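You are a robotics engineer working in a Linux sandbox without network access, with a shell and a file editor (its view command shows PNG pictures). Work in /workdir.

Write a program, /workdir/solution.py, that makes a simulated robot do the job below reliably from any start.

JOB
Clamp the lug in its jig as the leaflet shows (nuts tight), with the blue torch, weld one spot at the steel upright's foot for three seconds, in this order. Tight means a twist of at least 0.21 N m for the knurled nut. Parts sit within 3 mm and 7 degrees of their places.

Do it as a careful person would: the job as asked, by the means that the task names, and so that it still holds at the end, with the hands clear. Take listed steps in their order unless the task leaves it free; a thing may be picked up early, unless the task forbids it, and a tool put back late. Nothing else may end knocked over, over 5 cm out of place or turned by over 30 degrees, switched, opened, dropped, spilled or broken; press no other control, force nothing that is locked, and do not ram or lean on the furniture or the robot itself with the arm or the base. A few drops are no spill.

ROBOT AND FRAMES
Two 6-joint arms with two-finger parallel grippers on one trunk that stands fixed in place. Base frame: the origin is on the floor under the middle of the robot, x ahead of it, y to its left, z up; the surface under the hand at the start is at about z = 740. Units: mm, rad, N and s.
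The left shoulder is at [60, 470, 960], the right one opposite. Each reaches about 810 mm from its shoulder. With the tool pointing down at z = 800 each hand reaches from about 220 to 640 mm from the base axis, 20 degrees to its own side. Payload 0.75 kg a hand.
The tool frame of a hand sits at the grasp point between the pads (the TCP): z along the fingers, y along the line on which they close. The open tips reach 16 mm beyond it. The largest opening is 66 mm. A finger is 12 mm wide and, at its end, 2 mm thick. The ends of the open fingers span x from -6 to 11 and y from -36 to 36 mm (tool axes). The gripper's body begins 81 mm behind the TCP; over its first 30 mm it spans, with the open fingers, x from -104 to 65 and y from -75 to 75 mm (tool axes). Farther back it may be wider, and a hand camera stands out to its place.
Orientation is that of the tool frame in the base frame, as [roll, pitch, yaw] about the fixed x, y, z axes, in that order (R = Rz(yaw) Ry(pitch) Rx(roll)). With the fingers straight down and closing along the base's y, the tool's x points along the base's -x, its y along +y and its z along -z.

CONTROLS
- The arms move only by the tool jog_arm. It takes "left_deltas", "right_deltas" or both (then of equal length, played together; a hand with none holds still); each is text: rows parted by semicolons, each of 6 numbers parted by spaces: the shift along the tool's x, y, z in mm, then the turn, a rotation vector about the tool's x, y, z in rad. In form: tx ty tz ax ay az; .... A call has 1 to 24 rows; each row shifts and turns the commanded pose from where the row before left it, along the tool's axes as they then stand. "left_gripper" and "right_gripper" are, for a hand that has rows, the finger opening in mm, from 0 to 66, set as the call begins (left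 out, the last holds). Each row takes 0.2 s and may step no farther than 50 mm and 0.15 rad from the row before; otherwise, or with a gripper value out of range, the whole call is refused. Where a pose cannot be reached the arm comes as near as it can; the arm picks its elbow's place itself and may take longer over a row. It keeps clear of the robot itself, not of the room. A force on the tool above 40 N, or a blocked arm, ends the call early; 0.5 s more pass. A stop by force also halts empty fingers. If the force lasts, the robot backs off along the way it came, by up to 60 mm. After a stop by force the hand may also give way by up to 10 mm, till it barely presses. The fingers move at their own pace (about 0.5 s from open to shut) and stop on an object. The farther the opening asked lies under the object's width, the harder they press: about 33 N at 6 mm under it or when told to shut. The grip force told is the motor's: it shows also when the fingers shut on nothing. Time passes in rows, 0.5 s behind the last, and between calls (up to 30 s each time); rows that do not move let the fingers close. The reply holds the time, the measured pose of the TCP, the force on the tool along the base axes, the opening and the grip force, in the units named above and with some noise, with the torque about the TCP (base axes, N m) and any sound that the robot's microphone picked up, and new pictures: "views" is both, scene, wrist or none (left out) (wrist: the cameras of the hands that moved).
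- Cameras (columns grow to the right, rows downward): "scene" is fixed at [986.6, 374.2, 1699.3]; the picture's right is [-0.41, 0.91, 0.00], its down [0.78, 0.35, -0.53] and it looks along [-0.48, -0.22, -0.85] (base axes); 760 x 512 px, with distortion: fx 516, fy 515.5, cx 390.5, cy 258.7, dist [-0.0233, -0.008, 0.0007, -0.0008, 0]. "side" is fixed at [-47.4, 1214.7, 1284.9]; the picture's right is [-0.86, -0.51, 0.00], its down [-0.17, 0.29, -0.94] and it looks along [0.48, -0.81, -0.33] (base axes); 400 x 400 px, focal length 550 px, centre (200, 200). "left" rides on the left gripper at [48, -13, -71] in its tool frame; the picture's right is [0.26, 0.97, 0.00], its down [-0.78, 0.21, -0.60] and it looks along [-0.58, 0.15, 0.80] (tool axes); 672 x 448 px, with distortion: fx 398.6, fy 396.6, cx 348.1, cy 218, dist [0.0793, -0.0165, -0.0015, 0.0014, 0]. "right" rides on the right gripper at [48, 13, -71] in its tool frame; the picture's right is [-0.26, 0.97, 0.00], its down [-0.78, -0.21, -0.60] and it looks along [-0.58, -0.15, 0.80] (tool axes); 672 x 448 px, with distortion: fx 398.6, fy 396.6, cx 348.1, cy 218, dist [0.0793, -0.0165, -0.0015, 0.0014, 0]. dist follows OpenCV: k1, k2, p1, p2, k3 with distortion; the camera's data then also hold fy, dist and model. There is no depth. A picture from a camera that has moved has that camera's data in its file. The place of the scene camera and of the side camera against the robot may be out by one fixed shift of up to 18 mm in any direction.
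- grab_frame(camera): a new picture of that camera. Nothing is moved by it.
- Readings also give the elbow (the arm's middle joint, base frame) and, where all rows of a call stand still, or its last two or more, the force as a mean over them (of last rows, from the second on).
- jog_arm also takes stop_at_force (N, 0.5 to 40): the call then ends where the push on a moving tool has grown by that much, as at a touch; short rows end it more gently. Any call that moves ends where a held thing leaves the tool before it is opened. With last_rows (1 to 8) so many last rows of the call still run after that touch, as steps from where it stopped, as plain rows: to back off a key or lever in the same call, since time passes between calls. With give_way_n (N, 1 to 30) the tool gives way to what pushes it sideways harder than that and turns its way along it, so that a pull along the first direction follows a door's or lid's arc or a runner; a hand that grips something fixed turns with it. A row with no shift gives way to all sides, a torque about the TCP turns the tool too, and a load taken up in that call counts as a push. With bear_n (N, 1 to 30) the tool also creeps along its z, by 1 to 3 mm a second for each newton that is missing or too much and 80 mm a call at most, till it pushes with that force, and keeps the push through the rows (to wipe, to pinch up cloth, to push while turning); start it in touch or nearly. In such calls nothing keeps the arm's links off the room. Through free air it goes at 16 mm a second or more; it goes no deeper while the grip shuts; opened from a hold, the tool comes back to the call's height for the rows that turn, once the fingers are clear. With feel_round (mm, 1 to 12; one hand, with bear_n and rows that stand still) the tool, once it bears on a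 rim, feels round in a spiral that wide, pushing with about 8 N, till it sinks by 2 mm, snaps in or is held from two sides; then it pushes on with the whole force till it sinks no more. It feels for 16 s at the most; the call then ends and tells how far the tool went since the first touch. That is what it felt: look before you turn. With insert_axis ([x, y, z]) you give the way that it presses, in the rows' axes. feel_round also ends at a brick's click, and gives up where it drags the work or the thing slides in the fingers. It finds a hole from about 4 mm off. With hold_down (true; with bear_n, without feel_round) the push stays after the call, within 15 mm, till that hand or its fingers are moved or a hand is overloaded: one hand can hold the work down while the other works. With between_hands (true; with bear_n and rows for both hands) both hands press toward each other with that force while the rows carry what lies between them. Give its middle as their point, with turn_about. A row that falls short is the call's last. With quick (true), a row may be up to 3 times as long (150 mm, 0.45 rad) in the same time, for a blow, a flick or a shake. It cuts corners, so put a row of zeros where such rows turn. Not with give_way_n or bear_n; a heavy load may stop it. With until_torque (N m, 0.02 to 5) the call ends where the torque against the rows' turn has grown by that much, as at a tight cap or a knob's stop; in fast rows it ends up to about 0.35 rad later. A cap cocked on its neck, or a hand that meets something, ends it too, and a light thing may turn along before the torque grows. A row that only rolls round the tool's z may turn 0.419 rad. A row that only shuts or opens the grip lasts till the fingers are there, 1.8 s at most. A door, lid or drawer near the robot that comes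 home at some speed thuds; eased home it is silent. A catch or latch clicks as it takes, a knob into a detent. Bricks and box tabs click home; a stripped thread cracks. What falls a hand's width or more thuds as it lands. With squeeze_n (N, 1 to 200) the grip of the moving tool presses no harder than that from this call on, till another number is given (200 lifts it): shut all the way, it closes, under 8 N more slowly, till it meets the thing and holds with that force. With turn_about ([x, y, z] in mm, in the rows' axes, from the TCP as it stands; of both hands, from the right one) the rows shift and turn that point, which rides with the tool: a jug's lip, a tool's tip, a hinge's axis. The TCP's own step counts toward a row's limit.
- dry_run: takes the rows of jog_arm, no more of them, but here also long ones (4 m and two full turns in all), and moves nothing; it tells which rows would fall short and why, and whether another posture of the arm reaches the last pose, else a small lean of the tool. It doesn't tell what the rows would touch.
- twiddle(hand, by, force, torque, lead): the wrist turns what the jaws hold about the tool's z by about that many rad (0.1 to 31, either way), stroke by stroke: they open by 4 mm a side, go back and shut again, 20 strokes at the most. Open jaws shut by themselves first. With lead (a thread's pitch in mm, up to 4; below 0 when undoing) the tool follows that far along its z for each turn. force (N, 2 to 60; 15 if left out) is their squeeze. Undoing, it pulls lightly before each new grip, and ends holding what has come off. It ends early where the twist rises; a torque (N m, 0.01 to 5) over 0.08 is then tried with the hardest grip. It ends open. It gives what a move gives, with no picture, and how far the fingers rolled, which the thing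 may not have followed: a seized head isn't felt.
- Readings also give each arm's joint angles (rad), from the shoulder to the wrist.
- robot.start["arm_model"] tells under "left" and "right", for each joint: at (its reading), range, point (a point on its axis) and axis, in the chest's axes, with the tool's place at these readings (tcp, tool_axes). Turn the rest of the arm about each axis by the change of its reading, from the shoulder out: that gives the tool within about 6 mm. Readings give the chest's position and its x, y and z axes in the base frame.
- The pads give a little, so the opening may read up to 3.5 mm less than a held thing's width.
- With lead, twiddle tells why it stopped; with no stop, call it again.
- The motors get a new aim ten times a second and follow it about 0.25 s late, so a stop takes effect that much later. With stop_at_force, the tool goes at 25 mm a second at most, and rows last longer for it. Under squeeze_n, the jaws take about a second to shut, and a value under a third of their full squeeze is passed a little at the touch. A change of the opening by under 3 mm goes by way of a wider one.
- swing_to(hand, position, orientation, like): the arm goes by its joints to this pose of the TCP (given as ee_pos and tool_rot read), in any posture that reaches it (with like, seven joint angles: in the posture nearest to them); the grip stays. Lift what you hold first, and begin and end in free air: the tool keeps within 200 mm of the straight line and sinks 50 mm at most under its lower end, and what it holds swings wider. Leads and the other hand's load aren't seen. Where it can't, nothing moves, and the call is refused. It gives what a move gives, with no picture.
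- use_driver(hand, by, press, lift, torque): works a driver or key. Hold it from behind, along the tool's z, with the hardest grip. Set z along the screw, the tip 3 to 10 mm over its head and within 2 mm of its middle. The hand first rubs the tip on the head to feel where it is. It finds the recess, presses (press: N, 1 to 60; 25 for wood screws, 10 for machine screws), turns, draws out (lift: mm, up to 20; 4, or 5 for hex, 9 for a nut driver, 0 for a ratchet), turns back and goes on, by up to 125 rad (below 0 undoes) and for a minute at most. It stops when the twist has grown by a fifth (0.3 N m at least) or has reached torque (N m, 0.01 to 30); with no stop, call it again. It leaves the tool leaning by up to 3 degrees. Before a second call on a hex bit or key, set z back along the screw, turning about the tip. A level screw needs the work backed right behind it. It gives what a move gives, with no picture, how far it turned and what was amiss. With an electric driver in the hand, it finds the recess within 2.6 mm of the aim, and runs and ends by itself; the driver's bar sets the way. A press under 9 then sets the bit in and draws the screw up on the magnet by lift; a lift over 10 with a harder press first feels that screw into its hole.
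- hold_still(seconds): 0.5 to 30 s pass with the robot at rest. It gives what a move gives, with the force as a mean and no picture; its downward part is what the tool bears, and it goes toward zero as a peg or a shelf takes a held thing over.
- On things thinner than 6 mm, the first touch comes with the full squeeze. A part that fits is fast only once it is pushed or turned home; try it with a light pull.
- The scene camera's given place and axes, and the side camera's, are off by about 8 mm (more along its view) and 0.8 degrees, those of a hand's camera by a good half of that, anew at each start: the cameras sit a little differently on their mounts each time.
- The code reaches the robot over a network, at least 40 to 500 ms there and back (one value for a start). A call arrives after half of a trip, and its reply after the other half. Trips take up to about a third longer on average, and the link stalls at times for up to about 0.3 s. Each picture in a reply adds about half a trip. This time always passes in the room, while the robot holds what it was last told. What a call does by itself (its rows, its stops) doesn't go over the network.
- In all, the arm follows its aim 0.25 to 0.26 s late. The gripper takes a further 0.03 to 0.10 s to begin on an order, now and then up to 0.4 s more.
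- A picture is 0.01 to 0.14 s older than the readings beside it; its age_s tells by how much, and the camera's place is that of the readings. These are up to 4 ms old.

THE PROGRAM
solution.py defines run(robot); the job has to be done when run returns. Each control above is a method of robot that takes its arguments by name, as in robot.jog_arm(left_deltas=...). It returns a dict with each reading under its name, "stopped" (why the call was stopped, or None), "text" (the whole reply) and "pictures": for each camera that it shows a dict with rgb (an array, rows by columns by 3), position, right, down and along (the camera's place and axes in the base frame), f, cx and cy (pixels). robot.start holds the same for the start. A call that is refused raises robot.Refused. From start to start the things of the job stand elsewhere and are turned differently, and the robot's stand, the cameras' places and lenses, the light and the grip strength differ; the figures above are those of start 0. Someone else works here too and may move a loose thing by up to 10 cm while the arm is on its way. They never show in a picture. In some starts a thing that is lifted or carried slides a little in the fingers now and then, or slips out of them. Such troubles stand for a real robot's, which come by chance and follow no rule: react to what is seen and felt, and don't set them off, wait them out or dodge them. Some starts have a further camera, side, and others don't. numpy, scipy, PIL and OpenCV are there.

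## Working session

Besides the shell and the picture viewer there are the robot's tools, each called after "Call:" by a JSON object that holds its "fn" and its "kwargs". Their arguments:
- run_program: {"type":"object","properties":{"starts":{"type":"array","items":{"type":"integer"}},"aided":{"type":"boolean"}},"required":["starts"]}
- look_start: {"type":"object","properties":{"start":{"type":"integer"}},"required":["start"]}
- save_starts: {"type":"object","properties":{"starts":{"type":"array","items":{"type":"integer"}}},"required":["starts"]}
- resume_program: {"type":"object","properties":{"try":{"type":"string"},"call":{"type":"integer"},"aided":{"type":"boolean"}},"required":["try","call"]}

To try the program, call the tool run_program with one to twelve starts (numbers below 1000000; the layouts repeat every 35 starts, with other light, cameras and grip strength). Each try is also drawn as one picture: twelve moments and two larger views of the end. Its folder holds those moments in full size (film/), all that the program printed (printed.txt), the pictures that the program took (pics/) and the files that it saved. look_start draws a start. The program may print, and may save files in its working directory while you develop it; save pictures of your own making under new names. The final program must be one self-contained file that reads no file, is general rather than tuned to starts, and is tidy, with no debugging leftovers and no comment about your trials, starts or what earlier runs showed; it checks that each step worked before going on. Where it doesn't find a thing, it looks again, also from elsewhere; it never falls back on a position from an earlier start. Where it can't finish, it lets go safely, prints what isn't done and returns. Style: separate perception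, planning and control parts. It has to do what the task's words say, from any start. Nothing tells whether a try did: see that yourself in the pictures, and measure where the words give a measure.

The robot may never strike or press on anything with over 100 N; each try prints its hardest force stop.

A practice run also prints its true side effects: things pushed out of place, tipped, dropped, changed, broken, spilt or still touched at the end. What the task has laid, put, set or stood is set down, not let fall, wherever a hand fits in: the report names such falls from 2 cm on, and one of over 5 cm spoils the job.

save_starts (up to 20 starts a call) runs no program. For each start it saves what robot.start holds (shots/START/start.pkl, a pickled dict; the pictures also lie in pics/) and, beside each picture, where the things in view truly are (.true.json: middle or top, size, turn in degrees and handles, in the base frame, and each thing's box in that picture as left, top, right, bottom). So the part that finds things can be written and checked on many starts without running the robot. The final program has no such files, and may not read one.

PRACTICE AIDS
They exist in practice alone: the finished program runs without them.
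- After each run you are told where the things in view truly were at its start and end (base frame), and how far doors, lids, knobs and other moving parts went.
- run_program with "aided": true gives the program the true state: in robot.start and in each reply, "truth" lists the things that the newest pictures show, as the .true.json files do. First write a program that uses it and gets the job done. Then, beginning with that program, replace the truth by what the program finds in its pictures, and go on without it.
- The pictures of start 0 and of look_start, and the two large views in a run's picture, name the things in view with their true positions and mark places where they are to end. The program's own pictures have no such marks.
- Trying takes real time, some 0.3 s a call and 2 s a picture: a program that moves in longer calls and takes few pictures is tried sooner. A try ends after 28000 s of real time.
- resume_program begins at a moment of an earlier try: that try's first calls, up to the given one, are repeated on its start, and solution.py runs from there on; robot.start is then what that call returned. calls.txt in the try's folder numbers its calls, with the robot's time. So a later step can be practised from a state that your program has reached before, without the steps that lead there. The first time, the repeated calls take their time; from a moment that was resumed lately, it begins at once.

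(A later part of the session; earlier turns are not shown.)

```bash
cd /workdir; ls; wc -l src/* dbg/* exp/*; cat build.py; cat src/a_geom.py src/b_shapes.py
```

```text
al.py
ba.py
build.py
dbg
dev.py
exp
old
pics
pr
runs
shots
shp.py
solution.py
src
start0
sub.py
tile.py
tmp
viz.py
   175 src/a_geom.py
   109 src/b_shapes.py
   282 src/c_fit.py
    72 src/d_hand.py
   152 src/e_model.py
   152 src/f_bench.py
   323 src/g_plan.py
   145 src/h_arm.py
   315 src/j_job.py
    58 dbg/rec.py
    45 exp/e2.py
    34 exp/e3.py
    21 exp/e4.py
    20 exp/e5.py
    12 exp/e6.py
    42 exp/e7.py
    80 exp/lib.py
    14 exp/main.py
    22 exp/t1.py
     9 exp/t2.py
  2082 total
"""python3 build.py [exp/file.py] [run:start call]  -> solution.py (debug);  python3 build.py final"""
import sys,glob,base64,zlib,re
import os
a=sys.argv[1:]
src=''.join(open(f).read() for f in sorted(glob.glob('src/[a-z]_*.py')))
if a[:1]==['final']:
    src=''.join(l for l in src.splitlines(True) if '#DBG' not in l)
    src=re.sub(r'\n{4,}','\n\n\n',src).rstrip()+'\n'
else:
    src+=open('dbg/rec.py').read(); blob=None; n=0
    if len(a)>1:
        n=int(a[2]); f=glob.glob('runs/'+a[1].replace(':','_start')+f'*/state_{n:04d}_*.pkl')[0]; print(f)
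        blob=base64.b64encode(zlib.compress(open(f,'rb').read())).decode()
    src+=f'STATE={blob!r}\nN0={n}\nSTOP={os.environ.get("STOP",9)}\n'+(open('exp/lib.py').read() if a[0].startswith('exp/e') else '')+open(a[0]).read()
compile(src,'solution.py','exec'); open('solution.py','w').write(src); print(len(src.splitlines()),'lines')
"""Clamps the lug in its jig and tacks the upright's foot.

The world's origin lies on the table under the middle of the jig, with x along the jig and away from the robot.
"""
import contextlib
import copy
import itertools
from dataclasses import dataclass

import cv2
import numpy as np
from scipy.linalg import block_diag, cho_factor, cho_solve
from scipy.spatial import ConvexHull
from scipy.spatial.transform import Rotation


# ======================================================================================
# Geometry: poses are 4 x 4 matrices, lengths are in mm
# ======================================================================================

def pose(position=(0, 0, 0), rotation=None):
    T = np.eye(4)
    T[:3, 3] = position
    if rotation is not None:
        T[:3, :3] = rotation
    return T


def shift(x=0.0, y=0.0, z=0.0):
    return pose((x, y, z))


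def turn(axis, degrees):
    """A turn about the x (0), y (1) or z (2) axis."""
    c, s = np.cos(np.radians(degrees)), np.sin(np.radians(degrees))
    i, j = (axis + 1) % 3, (axis + 2) % 3
    T = np.eye(4)
    T[i, i], T[i, j], T[j, i], T[j, j] = c, -s, s, c
    return T


def rx(degrees):
    return turn(0, degrees)


def ry(degrees):
    return turn(1, degrees)


def rz(degrees):
    return turn(2, degrees)


def inv(T):
    return pose(-T[:3, :3].T @ T[:3, 3], T[:3, :3].T)


def apply(T, points):
    return np.asarray(points, float) @ T[:3, :3].T + T[:3, 3]


def apply_each(poses, points):
    return points @ np.swapaxes(poses[..., :3, :3], -1, -2) + poses[..., None, :3, 3]


def to_step(T):
    """A pose as six numbers: its shift and its rotation vector."""
    return np.r_[T[:3, 3], Rotation.from_matrix(T[:3, :3]).as_rotvec()]


def from_step(step):
    return pose(step[:3], Rotation.from_rotvec(step[3:]).as_matrix())


def apart(A, B):
    """The distance (mm) and the angle (degrees) between two poses."""
    step = to_step(inv(A) @ B)
    return np.linalg.norm(step[:3]), np.degrees(np.linalg.norm(step[3:]))


def bearing(vector):
    return np.degrees(np.arctan2(vector[1], vector[0]))


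def wrap(degrees):
    return (degrees + 180.0) % 360.0 - 180.0


def unit(vectors):
    vectors = np.asarray(vectors, float)
    return vectors / np.maximum(np.linalg.norm(vectors, axis=-1, keepdims=True), 1e-9)


def spread(mm, degrees):
    """Six standard deviations of a pose; each argument is one number or three."""
    return np.r_[np.ones(3) * mm, np.radians(np.ones(3) * degrees)]


def rectangle(x, y, length, width):
    return np.array([[-1, -1], [1, -1], [1, 1], [-1, 1]]) * [length / 2, width / 2] + [x, y]


def circle(x, y, diameter, sides=24, phase=0.0):
    a = np.radians(phase) + np.arange(sides) * 2 * np.pi / sides
    return np.c_[np.cos(a), np.sin(a)] * diameter / 2 + [x, y]


class Prism:
    """An anticlockwise outline with holes, drawn out from z0 to z1 in the frame `place`."""

    CELL = 0.25

    def __init__(self, outline, z0, z1, holes=(), place=np.eye(4), top=1.0, foot=1.0, sides=1.0):
        self.rings = [np.asarray(outline, float)] + [np.asarray(h, float)[::-1] for h in holes]
        self.place, self.hull = place, ConvexHull(self.rings[0]).equations
        self.trust = (top, foot, sides)
        self.low = np.r_[self.rings[0].min(0), z0]
        self.high = np.r_[self.rings[0].max(0), z1]
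        size = np.ceil((self.high - self.low)[1::-1] / self.CELL).astype(int) + 1
        filled = np.zeros(size, np.uint8)
        cv2.fillPoly(filled, [np.round((r - self.low[:2]) / self.CELL).astype(np.int32) for r in self.rings], 1)
        self.filled = cv2.erode(filled, np.ones((3, 3), np.uint8), borderValue=0) > 0

    def edges(self):
        """Rows of: start, end, the two faces' normals, whether it is only a contour, and its weight."""
        rows, up = [], np.array([0.0, 0.0, 1.0])
        top, foot, sides = self.trust
        for ring in self.rings:
            corners = np.c_[ring, np.zeros(len(ring))]
            normals = np.cross(unit(np.roll(corners, -1, 0) - corners), up)
            for a, b, n, before in zip(corners, np.roll(corners, -1, 0), normals, np.roll(normals, 1, 0)):
                low, high = up * self.low[2], up * self.high[2]
                rows.append(np.r_[a + high, b + high, n, up, 0, top])
                rows.append(np.r_[a + low, b + low, n, -up, 0, foot])
                rows.append(np.r_[a + low, a + high, n, before, n @ before > 0.95, sides])
        rows = np.array([row for row in rows if row[13] > 0]).reshape(-1, 14)
        for k in range(0, 12, 3):
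            rows[:, k:k + 3] = rows[:, k:k + 3] @ self.place[:3, :3].T + self.place[:3, 3] * (k < 6)
        return rows

    def holds(self, points):
        """Which points (in the prism's own frame) lie in its material."""
        inside = np.all((points > self.low + 0.1) & (points < self.high - 0.1), axis=-1)
        cells = np.round((points[inside][:, :2] - self.low[:2]) / self.CELL).astype(int)
        inside[inside] = self.filled[cells[:, 1], cells[:, 0]]
        return inside

    def distance(self, points):
        """About how far points (in the prism's own frame) lie outside the prism's hull."""
        aside = (points[:, :2] @ self.hull[:, :2].T + self.hull[:, 2]).max(1)
        beyond = np.maximum(self.low[2] - points[:, 2], points[:, 2] - self.high[2])
        return np.hypot(aside.clip(0), beyond.clip(0)) + np.maximum(aside, beyond).clip(None, 0)

    def hides(self, eye, points):
        """Which points the prism hides from the eye."""
        back = inv(self.place)
        eye, points = apply(back, eye), apply(back, points)
        ways = eye - points + 1e-9
        a, b = (self.low - points) / ways, (self.high - points) / ways
        first, last = np.minimum(a, b).max(1).clip(0), np.maximum(a, b).min(1).clip(None, 1)
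        hidden = last > first + 1e-4
        if hidden.any():
            t = first[hidden, None] + (last - first)[hidden, None] * np.linspace(0.03, 0.97, 14)
            hidden[hidden] = self.holds(points[hidden, None] + t[..., None] * ways[hidden, None]).any(1)
        return hidden


class Shape:
    """A rigid thing made of prisms, and of lines that show from every side."""

    def __init__(self, *prisms, lines=()):
        self.prisms = prisms
        self.edges = np.vstack([p.edges() for p in prisms] + [np.r_[a, b, 0, 0, 1, 0, 0, -1, 0, 1] for a, b in lines])
        self.size = np.linalg.norm(self.edges[:, :3], axis=1).max()

# ======================================================================================
# The things of the job. Each frame has z up and its origin on the face that the thing rests on.
# ======================================================================================

JIG_TOP = 20.0
PLATE_TOP = JIG_TOP + 8.0
STUD_X, STUD_TOP = 73.7, JIG_TOP + 27.5
NOZZLE = shift(84) @ ry(135) @ shift(z=71.5)  # the nozzle's mouth on the torch, with z pointing out of it
CRADLE = shift(z=76)  # the torch in its stand


def block(x, y, length, width, z0, z1, **trust):
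    return Prism(rectangle(x, y, length, width), z0, z1, **trust)


def peg(x, y, diameter, flat, z0, z1):
    """A pin whose chamfer leaves a flat top."""
    return [Prism(circle(x, y, diameter), z0, z1 - 0.8, top=0, foot=0.3, sides=0.6),
            Prism(circle(x, y, flat), z1 - 0.8, z1, foot=0, sides=0)]


def jig_shape():
    prisms = [block(0, 0, 249.6, 129.6, 0, JIG_TOP - 0.9, foot=0.4)]
    for end in (-1, 1):
        prisms += peg(48 * end, -19, 7.6, 6.2, JIG_TOP, JIG_TOP + 7)
        prisms += peg(STUD_X * end, 0, 7.7, 6.4, JIG_TOP, STUD_TOP)
        prisms += peg(98 * end, 0, 5.9, 4.8, PLATE_TOP, JIG_TOP + 18.7)
        prisms += [block(98 * end, 0, 23.0, 25.2, JIG_TOP, PLATE_TOP - 0.2, foot=0.4)]
        prisms += [Prism(circle(112.3 * end, y, 10.2), JIG_TOP, JIG_TOP + 3.6, top=0.5, foot=0, sides=0)
                   for y in (-52.4, 52.4)]
    return Shape(*prisms)


def upright_shape():
    arc = np.radians(np.linspace(21, 159, 13))
    side = np.array([(20, -7), (20, 0), (35, 0), (35, 12.5)])
    outline = np.vstack([side, 21.8 * np.c_[np.cos(arc), np.sin(arc)] + [0, 43.2], side[::-1] * [-1, 1]])
    return Shape(Prism(outline, -3, 3, [circle(0, 44.0, 16.3)], rx(90)))


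def torch_shape():
    """The torch's origin lies on the handle's axis under the trigger, and x points to the nozzle."""
    def rounded(size, radius):
        return np.vstack([circle(x, y, 2 * radius, phase=180 + 90 * k)[:7]
                          for k, (x, y) in enumerate(rectangle(0, 0, size - 2 * radius, size - 2 * radius))])
    return Shape(Prism(rounded(32, 8.6), -107, 15, place=ry(90), top=0, foot=0),
                 Prism(rounded(24, 4), -112, 20, place=ry(90), top=0.3, foot=0.3, sides=0),
                 block(0, 0, 35.3, 15.6, 16, 22.4, sides=0),
                 Prism(circle(0, 0, 18), -141, -113, place=ry(90), top=0, foot=0, sides=0),
                 Prism(circle(0, 0, 21.8), 21, 37.6, place=ry(90), foot=0),
                 Prism(circle(0, 0, 11.8), 37.6, 80, place=ry(90), top=0),
                 Prism(circle(0, 0, 17.9), -44, -14, place=NOZZLE, top=0),
                 Prism(circle(0, 0, 13.9), -3, 0, place=NOZZLE, foot=0))


def stand_shape():
    side = np.array([(22, 4.7), (22, 62), (28.4, 76.4), (24.2, 76.4), (17.5, 62), (17.5, 60)])
    fork = np.vstack([side, side[::-1] * [-1, 1]])
    return Shape(block(-41.5, 0, 137.6, 68.6, 0, 4.7, foot=0.5),
                 *[Prism(fork, x - 4, x + 4, place=rz(90) @ rx(90), top=0.5, foot=0.5) for x in (-92.2, 10.8)])



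@dataclass(eq=False)
class Kind:
    name: str
    shape: Shape
    tint: tuple = None  # the logarithms of red over green and of green over blue
    pinches: tuple = ()  # points where the fingertips can hold it
    headings: tuple = (0, 180)  # bearings (degrees) square to the line on which the fingers close
    width: float = 0.0  # between the fingers
    twins: tuple = (0,)  # turns about z that leave it the same
    foot: float = 0.0  # how far it reaches below its origin
    entry: float = 0.0  # how high above its seat it meets its pins or its slot
    caught: float = 0.0  # from what height on these guide it


JIG = Kind("jig", jig_shape())
STAND = Kind("stand", stand_shape())
BOARD = Kind("board", Shape(block(0, 0, 190, 190, 0, 7.7), block(0, 45, 190, 80, 7.7, 16.2)), tint=(0.18, 0.29))
PLATE = Kind("plate", Shape(Prism(rectangle(0, 0, 120, 58), 0, 8, foot=0.5, holes=[
    circle(-48, -19, 8.6), circle(48, -19, 8.6), rectangle(0, -6, 40.6, 6.6),
    rectangle(-25, 12, 6.6, 16.6), rectangle(25, 12, 6.6, 16.6)])), pinches=[(0, 0, 6)], width=58, entry=7, caught=6.7)
CLAMP = Kind("clamp", Shape(Prism(rectangle(0, 0, 62, 22), 0, 12, [circle(-4, 0, 9), circle(20, 0, 7)])),
             tint=(0.8, 0.1), pinches=[(0, 0, 7), (0, 0, 9), (-12, 0, 9), (-23, 0, 9)], width=22, entry=19.5, caught=11.3)
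NUT = Kind("nut", Shape(Prism(circle(0, 0, 29.0), 6, 18, [circle(0, 0, 9.2)]), Prism(circle(0, 0, 16.4), 0, 6, top=0)),
           tint=(0.16, 0.66), pinches=[(0, 0, 12)], headings=range(0, 360, 20), twins=range(0, 360, 15), width=29.5,
           entry=8, caught=6.6)
UPRIGHT = Kind("upright", upright_shape(), pinches=[(0, 0, 56)], width=6, twins=(0, 180), foot=7, entry=7, caught=4)
GUSSET = Kind("gusset", Shape(Prism([(-15, 0), (-8, 0), (-8, -7), (8, -7), (8, 0), (15, 0), (15, 10.5), (-5, 37),
                                     (-15, 37)], -3, 3, place=rz(90) @ rx(90))),
              pinches=[(0, -3, 16)], headings=(-90, 90), width=6, foot=7, entry=7, caught=4)
TORCH = Kind("torch", torch_shape(), tint=(-0.32, -0.46), pinches=[(-45, 0, -5)], width=32, entry=17)

# What stands together at the start; the first of each set is found by its colour.
SETS = {BOARD: [(BOARD, shift()), (PLATE, shift(0, -50, 20)), (UPRIGHT, shift(-60, 45, 16) @ rz(90)),
                (GUSSET, shift(0, 45.5, 16)), (GUSSET, shift(60, 45.5, 16))],
        TORCH: [(TORCH, CRADLE), (STAND, shift())],
        CLAMP: [(CLAMP, shift())],
        NUT: [(NUT, shift())]}

# The leaflet: each part and its seat on the jig, in order.
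LEAFLET = [(PLATE, shift(z=JIG_TOP)),
           (CLAMP, shift(STUD_X + 4, 0, PLATE_TOP)), (CLAMP, rz(180) @ shift(STUD_X + 4, 0, PLATE_TOP)),
           (NUT, shift(STUD_X, 0, PLATE_TOP + 12)), (NUT, shift(-STUD_X, 0, PLATE_TOP + 12)),
           (UPRIGHT, shift(0, -6, PLATE_TOP)),
           (GUSSET, shift(25, 12.3, PLATE_TOP)), (GUSSET, shift(-25, 12.3, PLATE_TOP))]
CORNER = np.array([0.0, -9.0, PLATE_TOP])  # the upright's foot, on the side without gussets
```

```bash
cd /workdir; cat src/c_fit.py src/d_hand.py
```

```text
# ======================================================================================
# Perception: fitting the shapes' edges to pictures
# ======================================================================================

class Frame:
    """A pose to be estimated, with what is expected of it; without `sigma` it is taken as known."""

    def __init__(self, local, sigma=None, parent=None):
        self.local, self.expected, self.sigma, self.parent = local.copy(), local.copy(), sigma, parent
        self.covariance = np.zeros((6, 6))

    @property
    def world(self):
        return self.parent.world @ self.local if self.parent else self.local

    def free_chain(self):
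        return [self] * (self.sigma is not None) + (self.parent.free_chain() if self.parent else [])


class Body:
    """A shape at a frame. With weight 0 it only hides what lies behind it."""

    def __init__(self, shape, frame, weight=1.0):
        self.shape, self.frame, self.weight = shape, frame, weight

    def hides(self, eye, points):
        back, hidden = inv(self.frame.world), np.zeros(len(points), bool)
        for prism in self.shape.prisms if len(points) else ():
            hidden |= prism.hides(apply(back, eye), apply(back, points))
        return hidden


class View:
    """A picture whose camera sits at `mount` on `frame`."""

    ANGLES = 12
    FAR = 1e4

    def __init__(self, picture, frame, mount=np.eye(4)):
        self.rgb = np.ascontiguousarray(picture["rgb"], dtype=np.uint8)
        self.frame, self.mount = frame, mount
        self.focal = np.array([picture["f"], picture.get("fy", picture["f"])], float)
        self.centre = np.array([picture["cx"], picture["cy"]], float) - 0.5
        self.dist = np.array(picture.get("dist", np.zeros(5)), float)
        self.sight = np.zeros(self.rgb.shape[:2], np.float32)
        self.sight[3:-3, 3:-3] = self.FAR
        self.tones = cv2.GaussianBlur(np.sqrt(self.rgb.astype(np.float32) + 25.0) * 22.0, (0, 0), 0.7)
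        self._edge_maps = {}

    @property
    def camera(self):
        return self.frame.world @ self.mount

    def project(self, points):
        """Pixels of world points; those far outside the picture come out as large numbers."""
        local = apply(inv(self.camera), points)
        x, y = (local[:, :2] / np.maximum(local[:, 2:], 1.0)).T
        k1, k2, p1, p2, k3 = self.dist
        r2 = np.minimum(x * x + y * y, 1.5)
        radial = 1 + r2 * (k1 + r2 * (k2 + r2 * k3))
        near = r2 < 1.5
        u = x * radial + near * (2 * p1 * x * y + p2 * (r2 + 2 * x * x))
        v = y * radial + near * (2 * p2 * x * y + p1 * (r2 + 2 * y * y))
        return np.c_[u, v] * self.focal + self.centre

    def rays(self, pixels):
        K = np.array([[self.focal[0], 0, self.centre[0]], [0, self.focal[1], self.centre[1]], [0, 0, 1]])
        flat = cv2.undistortPoints(np.asarray(pixels, float).reshape(-1, 1, 2), K, self.dist)[:, 0]
        return np.c_[flat, np.ones(len(flat))] @ self.camera[:3, :3].T

    def at_height(self, pixels, z):
        rays, eye = self.rays(pixels), self.camera[:3, 3]
        return eye + rays * ((z - eye[2]) / np.minimum(rays[:, 2:], -1e-3))

    def depths(self, points):
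        return (points - self.camera[:3, 3]) @ self.camera[:3, 2]

    def shows(self, pixels, depths=FAR - 1):
        """Whether the sight through these pixels is free as far as these depths."""
        rows, columns = self.sight.shape
        cells = np.round(pixels).clip(0, [columns - 1, rows - 1]).astype(int)
        return (self.sight[cells[..., 1], cells[..., 0]] > depths) & (depths > 10)

    def flow(self, points, frame):
        """How the pixels of world points move with each of a frame's six steps: n x 2 x 6."""
        camera, world = self.camera, frame.world
        local = apply(inv(camera), points)
        lens = np.zeros((len(points), 2, 3))
        lens[:, 0, 0] = lens[:, 1, 1] = 1
        lens[:, :, 2] = -local[:, :2] / local[:, 2:]
        lens *= self.focal[:, None] / local[:, 2, None, None]
        axes = world[:3, :3].T
        motion = np.concatenate([np.broadcast_to(axes, (len(points), 3, 3)),
                                 np.cross(axes, (points - world[:3, 3])[:, None])], 1)
        return lens @ (motion @ camera[:3, :3]).transpose(0, 2, 1)

    def tinted(self, tint):
        """Which pixels have a tint, with the picture's commonest one taken as grey."""
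        logs = np.log(cv2.GaussianBlur(self.rgb.astype(np.float32), (0, 0), 1.2) + 8)
        tints = logs[..., :2] - logs[..., 1:]
        plain = np.abs(tints - 0.05).max(-1) < 0.15
        tints -= np.median(tints[plain], 0) if plain.any() else 0
        along, across = tints @ unit(tint), tints @ unit([-tint[1], tint[0]])
        return (along > 0.55 * np.linalg.norm(tint)) & (np.abs(across) < 0.03 + 0.17 * along)

    def edge_maps(self, slack):
        """For each direction, how clear an edge lies within about `slack` pixels: from 0 to 1."""
        if slack not in self._edge_maps:
            smooth = cv2.GaussianBlur(self.tones, (0, 0), 0.9)
            gx, gy = (cv2.Sobel(smooth, cv2.CV_32F, k, 1 - k, scale=0.125) for k in (1, 0))
            xx, xy, yy = (gx * gx).mean(2), (gx * gy).mean(2), (gy * gy).mean(2)
            strength = (xx + yy) / (xx + yy + 9.0)
            direction = 0.5 * np.arctan2(2 * xy, xx - yy)
            disc = cv2.getStructuringElement(cv2.MORPH_ELLIPSE, (slack // 2 * 2 + 1,) * 2)
            maps = np.array([cv2.GaussianBlur(cv2.dilate(strength * np.cos(direction - np.float32(a)) ** 12, disc),
                                              (0, 0), 0.5 * slack)
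                             for a in np.arange(self.ANGLES) * np.pi / self.ANGLES])
            self._edge_maps[slack] = maps - 0.5 * maps.mean(0)
        return self._edge_maps[slack]


class Trace:
    """Points along the edges of a body that a view should show."""

    def __init__(self, view, body, bodies, spacing=4.0):
        self.view, self.body = view, body
        world, edges = body.frame.world, body.shape.edges
        eye = apply(inv(world), view.camera[:3, 3])
        sight = unit(eye - 0.5 * (edges[:, 0:3] + edges[:, 3:6]))
        one, two = (sight * edges[:, 6:9]).sum(1) > 0, (sight * edges[:, 9:12]).sum(1) > 0
        index = np.flatnonzero(np.where(edges[:, 12] > 0, one != two, one | two))
        start, way = edges[index, 0:3], edges[index, 3:6] - edges[index, 0:3]
        distance = np.linalg.norm(start + 0.5 * way - eye, axis=1)
        counts = np.ceil(np.linalg.norm(way, axis=1) * view.focal[0] / distance / spacing).clip(1, 200).astype(int)
        which = np.repeat(np.arange(len(index)), counts)
        share = (np.arange(len(which)) - (np.cumsum(counts) - counts)[which] + 0.5) / counts[which]
        local = start[which] + way[which] * share[:, None]
        points = apply(world, local)
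        pixels = view.project(points)
        tangents = (view.project(apply(world, local + 0.1 * (way / counts[:, None])[which])) - pixels) * 10
        lengths = np.linalg.norm(tangents, axis=1)
        depths = view.depths(points)
        keep = view.shows(pixels, depths) & (lengths > 0.2)
        for other in bodies:
            keep[keep] = ~other.hides(view.camera[:3, 3], points[keep])
        self.edge, self.share = index[which][keep], share[keep]  #DBG
        self.local, self.pixels, self.tangents = local[keep], pixels[keep], unit(tangents[keep])
        self.normals, self.depths = self.tangents[:, ::-1] * [1, -1], depths[keep]
        self.weights = (np.minimum(lengths / spacing, 1.5) * edges[index, 13][which])[keep] * body.weight

    def flows(self):
        """For each free frame that matters here, how the points' pixels move with it."""
        points = apply(self.body.frame.world, self.local)
        carried, carrying = self.body.frame.free_chain(), self.view.frame.free_chain()
        return {frame: sign * self.view.flow(points, frame)
                for sign, chain, other in ((1, carried, carrying), (-1, carrying, carried))
                for frame in chain if frame not in other}

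    def find_edges(self, reach):
        """Look across the expected edge for those in the picture, up to `reach` pixels to each side."""
        across = np.arange(-reach - 2, reach + 3.0)
        self.offsets = self.strengths = np.zeros((0, len(across) - 4))
        if not len(self.pixels):
            return
        lines = self.pixels[:, None] + across[:, None] * self.normals[:, None]
        profile = sum(cv2.remap(self.view.tones, (lines + k * self.tangents[:, None]).astype(np.float32), None,
                                cv2.INTER_CUBIC, borderMode=cv2.BORDER_REPLICATE) for k in (-1.6, 0, 1.6)) / 3
        slope = np.sqrt(((profile[:, 2:] - profile[:, :-2]) ** 2).mean(2)) / 2
        left, middle, right = slope[:, :-2], slope[:, 1:-1], slope[:, 2:]
        peak = (middle >= left) & (middle > right)
        peak &= self.view.shows(lines[:, 2:-2], self.depths[:, None])
        fine = 0.5 * (right - left) / np.maximum(2 * middle - left - right, 1e-6)
        self.offsets = across[2:-2] + fine.clip(-0.5, 0.5)
        self.strengths = peak * middle ** 3 / (middle ** 3 + 12.0) * (middle / (middle.max(1)[:, None] + 1e-6)) ** 0.3

    def match(self, scale):
        """Each point's distance to its likeliest edge (pixels), and how well that fits: from 0 to 1."""
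        now = self.view.project(apply(self.body.frame.world, self.local))
        misses = self.offsets - ((now - self.pixels) * self.normals).sum(1)[:, None]
        fits = self.strengths / (1 + (misses / (2 * scale)) ** 2) ** 2
        best = (np.arange(len(fits)), fits.argmax(1))
        return misses[best], fits[best]


class Fit:
    """Moves the free frames of views and bodies until the bodies' edges lie on those in the pictures."""

    def __init__(self, views, bodies, reaches=(8, 4, 3)):
        frames = list(dict.fromkeys(f for thing in [*views, *bodies] for f in thing.frame.free_chain()))
        self.views, self.bodies = views, bodies
        for reach in reaches:
            self.traces = [Trace(v, b, bodies) for v in views for b in bodies if b.weight > 0]
            for trace in self.traces:
                trace.find_edges(reach)
            if frames:
                slopes = [self._slopes(trace, frames) for trace in self.traces]
                for scale in np.geomspace(0.35 * reach, max(0.15 * reach, 0.6), 5):
                    self._step(frames, slopes, scale)

    @staticmethod
    def _slopes(trace, frames):
        flows = trace.flows()
        return np.hstack([np.einsum("ni,nij->nj", trace.normals, flows[f]) if f in flows
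                          else np.zeros((len(trace.local), 6)) for f in frames])

    def _step(self, frames, slopes, scale):
        firmness = np.concatenate([f.sigma ** -2.0 for f in frames])
        A = np.diag(firmness)
        b = firmness * np.concatenate([to_step(inv(f.local) @ f.expected) for f in frames])
        for trace, J in zip(self.traces, slopes):
            misses, fits = trace.match(scale)
            weights = trace.weights * fits / (2.5 * scale) ** 2
            A += J.T @ (J * weights[:, None])
            b += J.T @ (weights * misses)
        covariance = np.linalg.inv(A)
        for k, (frame, step) in enumerate(zip(frames, (covariance @ b).reshape(-1, 6))):
            frame.local = frame.local @ from_step(step)
            frame.covariance = covariance[6 * k:6 * k + 6, 6 * k:6 * k + 6]

    def support(self, body=None, view=None):
        """The share of the expected edges that the pictures show, and how many points tell so."""
        found = total = 0.0
        for trace in self.traces:
            if body in (None, trace.body) and view in (None, trace.view):
                found += trace.weights @ trace.match(1.0)[1]
                total += trace.weights.sum()
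        return found / max(total, 1e-6), total


def search(views, bodies, frame, steps, slack, only=None):
    """Give a frame the one of many small steps (n x 6) that puts most edges near those in the pictures."""
    scores, total = np.zeros(len(steps)), 1e-6
    for view, body in itertools.product(views, only or bodies):
        trace = Trace(view, body, bodies, spacing=7.0)
        flow = trace.flows().get(frame)
        if flow is None or body.weight == 0 or not len(flow):
            continue
        maps = np.where(view.sight > np.median(trace.depths), view.edge_maps(slack), np.float32(0.1))
        layer = np.round(np.arctan2(*trace.normals.T[::-1]) / np.pi * view.ANGLES).astype(int) % view.ANGLES
        for k in range(0, len(steps), 1000):
            moved = np.round(trace.pixels[:, :, None] + flow @ steps[k:k + 1000].T).astype(int)
            u, v = moved[:, 0].clip(0, maps.shape[2] - 1), moved[:, 1].clip(0, maps.shape[1] - 1)
            scores[k:k + 1000] += trace.weights @ maps[layer[:, None], v, u]
        total += trace.weights.sum()
    off = (steps - to_step(inv(frame.local) @ frame.expected)) / frame.sigma
    scores = scores / total - 0.002 * (off ** 2).sum(1)
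    frame.local = frame.local @ from_step(steps[scores.argmax()])
    return scores.max()


def hunt(view, bodies, frame, span, yaws, pitch):
    """Shift and turn a level frame on the table to where its bodies' outlines match the picture best."""
    above = copy.copy(view)
    above.frame, above.mount = Frame(frame.world @ shift(z=400) @ rx(180)), np.eye(4)
    above.sight = np.full_like(view.sight, View.FAR)
    traces = [Trace(above, body, bodies, spacing=2 * pitch) for body in bodies]
    points = np.vstack([apply(inv(frame.world) @ t.body.frame.world, t.local) for t in traces])
    ways = np.vstack([np.c_[t.tangents * [1, -1], np.zeros(len(t.local))] for t in traces])
    weights = np.concatenate([t.weights for t in traces])
    chosen = np.searchsorted(np.cumsum(weights), (np.arange(100) + 0.5) * weights.sum() / 100)
    maps = view.edge_maps(int(np.clip(1.3 * pitch * view.focal[0] / view.depths(frame.world[:3, 3]), 3, 16)))
    maps = np.where(view.sight == View.FAR, maps, np.float32(0.15))
    shifts = step_grid([span, span, 0, 0, 0, 0], [pitch] * 6)[:, :3]
    options = []
    for yaw in yaws:
        start, end = (view.project(apply(frame.world, (apply(rz(yaw), p[chosen]) + shifts[:, None]).reshape(-1, 3)))
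                      for p in (points, points + ways))
        layer = np.round((np.arctan2(*(end - start).T[::-1]) / np.pi + 0.5) * view.ANGLES).astype(int) % view.ANGLES
        u, v = np.round(start).clip(0, np.array(maps.shape[:0:-1]) - 1).astype(int).T
        scores = maps[layer, v, u].reshape(len(shifts), -1).mean(1)
        options.append((scores.max(), yaw, scores.argmax()))
    _, yaw, best = max(options)
    frame.local = frame.expected = frame.local @ pose(shifts[best]) @ rz(yaw)


def step_grid(spans, pitches, axes=np.eye(3)):
    """All steps within six spans (mm, then degrees), given along `axes`."""
    ranges = [np.arange(-(span // pitch), span // pitch + 1) * pitch for span, pitch in zip(spans, pitches)]
    grid = np.array(np.meshgrid(*ranges)).reshape(6, -1).T
    return np.c_[grid[:, :3] @ axes.T, np.radians(grid[:, 3:]) @ axes.T]


# ======================================================================================
# Perception: the hands in the pictures
# ======================================================================================

# Corners of the finger on the tool's +y side, with the gripper shut (tool frame).
FINGER = dict(tip=(8.0, 0.1, 16.8), tip_back=(-1.7, -0.1, 16.3), tip_out=(7.8, 1.8, 17.0), root=(18.3, 6.4, -37.7),
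              root_out=(18.1, 23.6, -33.3), root_back=(-22.1, 5.5, -40.7), window=(1.8, 1.9, -0.8),
              window_front=(10.0, 6.4, -43.5), window_back=(-12.3, 5.7, -40.7))
FINGER_LINES = [("tip", "tip_back"), ("tip_back", "root_back"), ("tip", "tip_out"), ("tip_out", "root_out"),
                ("tip", "root"), ("window", "window_front"), ("window", "window_back")]
FINGER_HULLS = [ConvexHull(points).equations for points in (
    [*FINGER.values(), (-1.7, 1.8, 16.3), (-30, 7.5, -63), (-30, 30, -63), (10, 8, -63), (10, 30, -63)],
    [(x, y, z) for x, z in circle(15.5, -49.0, 19.6, 12) for y in (7.3, 28.0)] + [(18, 6.4, -37), (18, 25, -37)])]
HAND_BODY = np.array([(x, y, z) for y in (0, 22) for x, z in (
    (40, -66), (58, -66), (65, -81), (-65, -88), (-105, -96), (-114, -116), (-35, -200), (35, -200), (35, -140))]
    + [(22, 52, -81), (-35, 52, -81)], float)
HAND_HULLS = FINGER_HULLS + [ConvexHull(HAND_BODY - [0, 15, 0]).equations]


def finger_outline(gap):
    def corner(name, side):
        return (np.array(FINGER[name]) + [0, gap / 2, 0]) * [1, side, 1]
    return Shape(lines=[(corner(a, side), corner(b, side)) for a, b in FINGER_LINES for side in (-1, 1)])


def hand_blocks(eye, rays, tool, gap, hulls):
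    """How many times its length each ray goes from the eye before it meets a hand."""
    rays = (rays @ tool[:3, :3]).astype(np.float32)
    depths = np.full(len(rays), View.FAR, np.float32)
    for planes, side in itertools.product(hulls, (-1, 1)):
        origin = apply(inv(tool), eye) * [1, side, 1] - [0, gap / 2, 0]
        enters, leaves = np.zeros(len(rays), np.float32), np.full(len(rays), View.FAR, np.float32)
        for plane in planes:
            rate = rays @ np.float32(plane[:3] * [1, side, 1]) + 1e-9
            depth = -np.float32(plane[:3] @ origin + plane[3]) / rate
            np.maximum(enters, depth, out=enters, where=rate < 0)
            np.minimum(leaves, depth, out=leaves, where=rate > 0)
        np.minimum(depths, enters, out=depths, where=enters < leaves)
    return depths


def mask_hand(view, tool, gap, hulls):
    """Note in a view where a hand blocks the sight."""
    rows, columns = view.sight.shape
    u, v = np.meshgrid(np.arange(0.5, columns, 2), np.arange(0.5, rows, 2))
    depths = hand_blocks(view.camera[:3, 3], view.rays(np.c_[u.ravel(), v.ravel()]), tool, gap, hulls)
    depths = cv2.resize(depths.reshape(u.shape), (columns, rows), interpolation=cv2.INTER_NEAREST)
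    view.sight = np.minimum(view.sight, cv2.erode(depths, np.ones((7, 7), np.uint8)))


def camera_pose(picture):
    u, _, v = np.linalg.svd(np.array([picture["right"], picture["down"], picture["along"]], float).T)
    return pose(picture["position"], u @ v)


def told_mount(hand):
    """Where the readings take a hand's camera to be in the tool frame."""
    side = 1 if hand == "left" else -1
    along = unit([-0.577, 0.153 * side, 0.802])
    right = unit(np.cross(along, [0, 0, 1]))
    return pose([48, -12.8 * side, -70.5], np.c_[right, np.cross(along, right), along])


def true_mount(picture, hand, gap):
    """Where the camera is in the tool frame, from a picture of the open fingers; and how well that fits."""
    mount = Frame(told_mount(hand), spread([9, 9, 15], 0.4))
    view, fingers = View(picture, mount), Body(finger_outline(gap), Frame(np.eye(4)))
    search([view], [fingers], mount, step_grid([8, 8, 12, 0, 0, 0], [0.7, 0.7, 1.5, 1, 1, 1]), 3)
    support = Fit([view], [fingers], (12, 8, 6, 4, 3, 3)).support()[0]
    return mount.local, support
```

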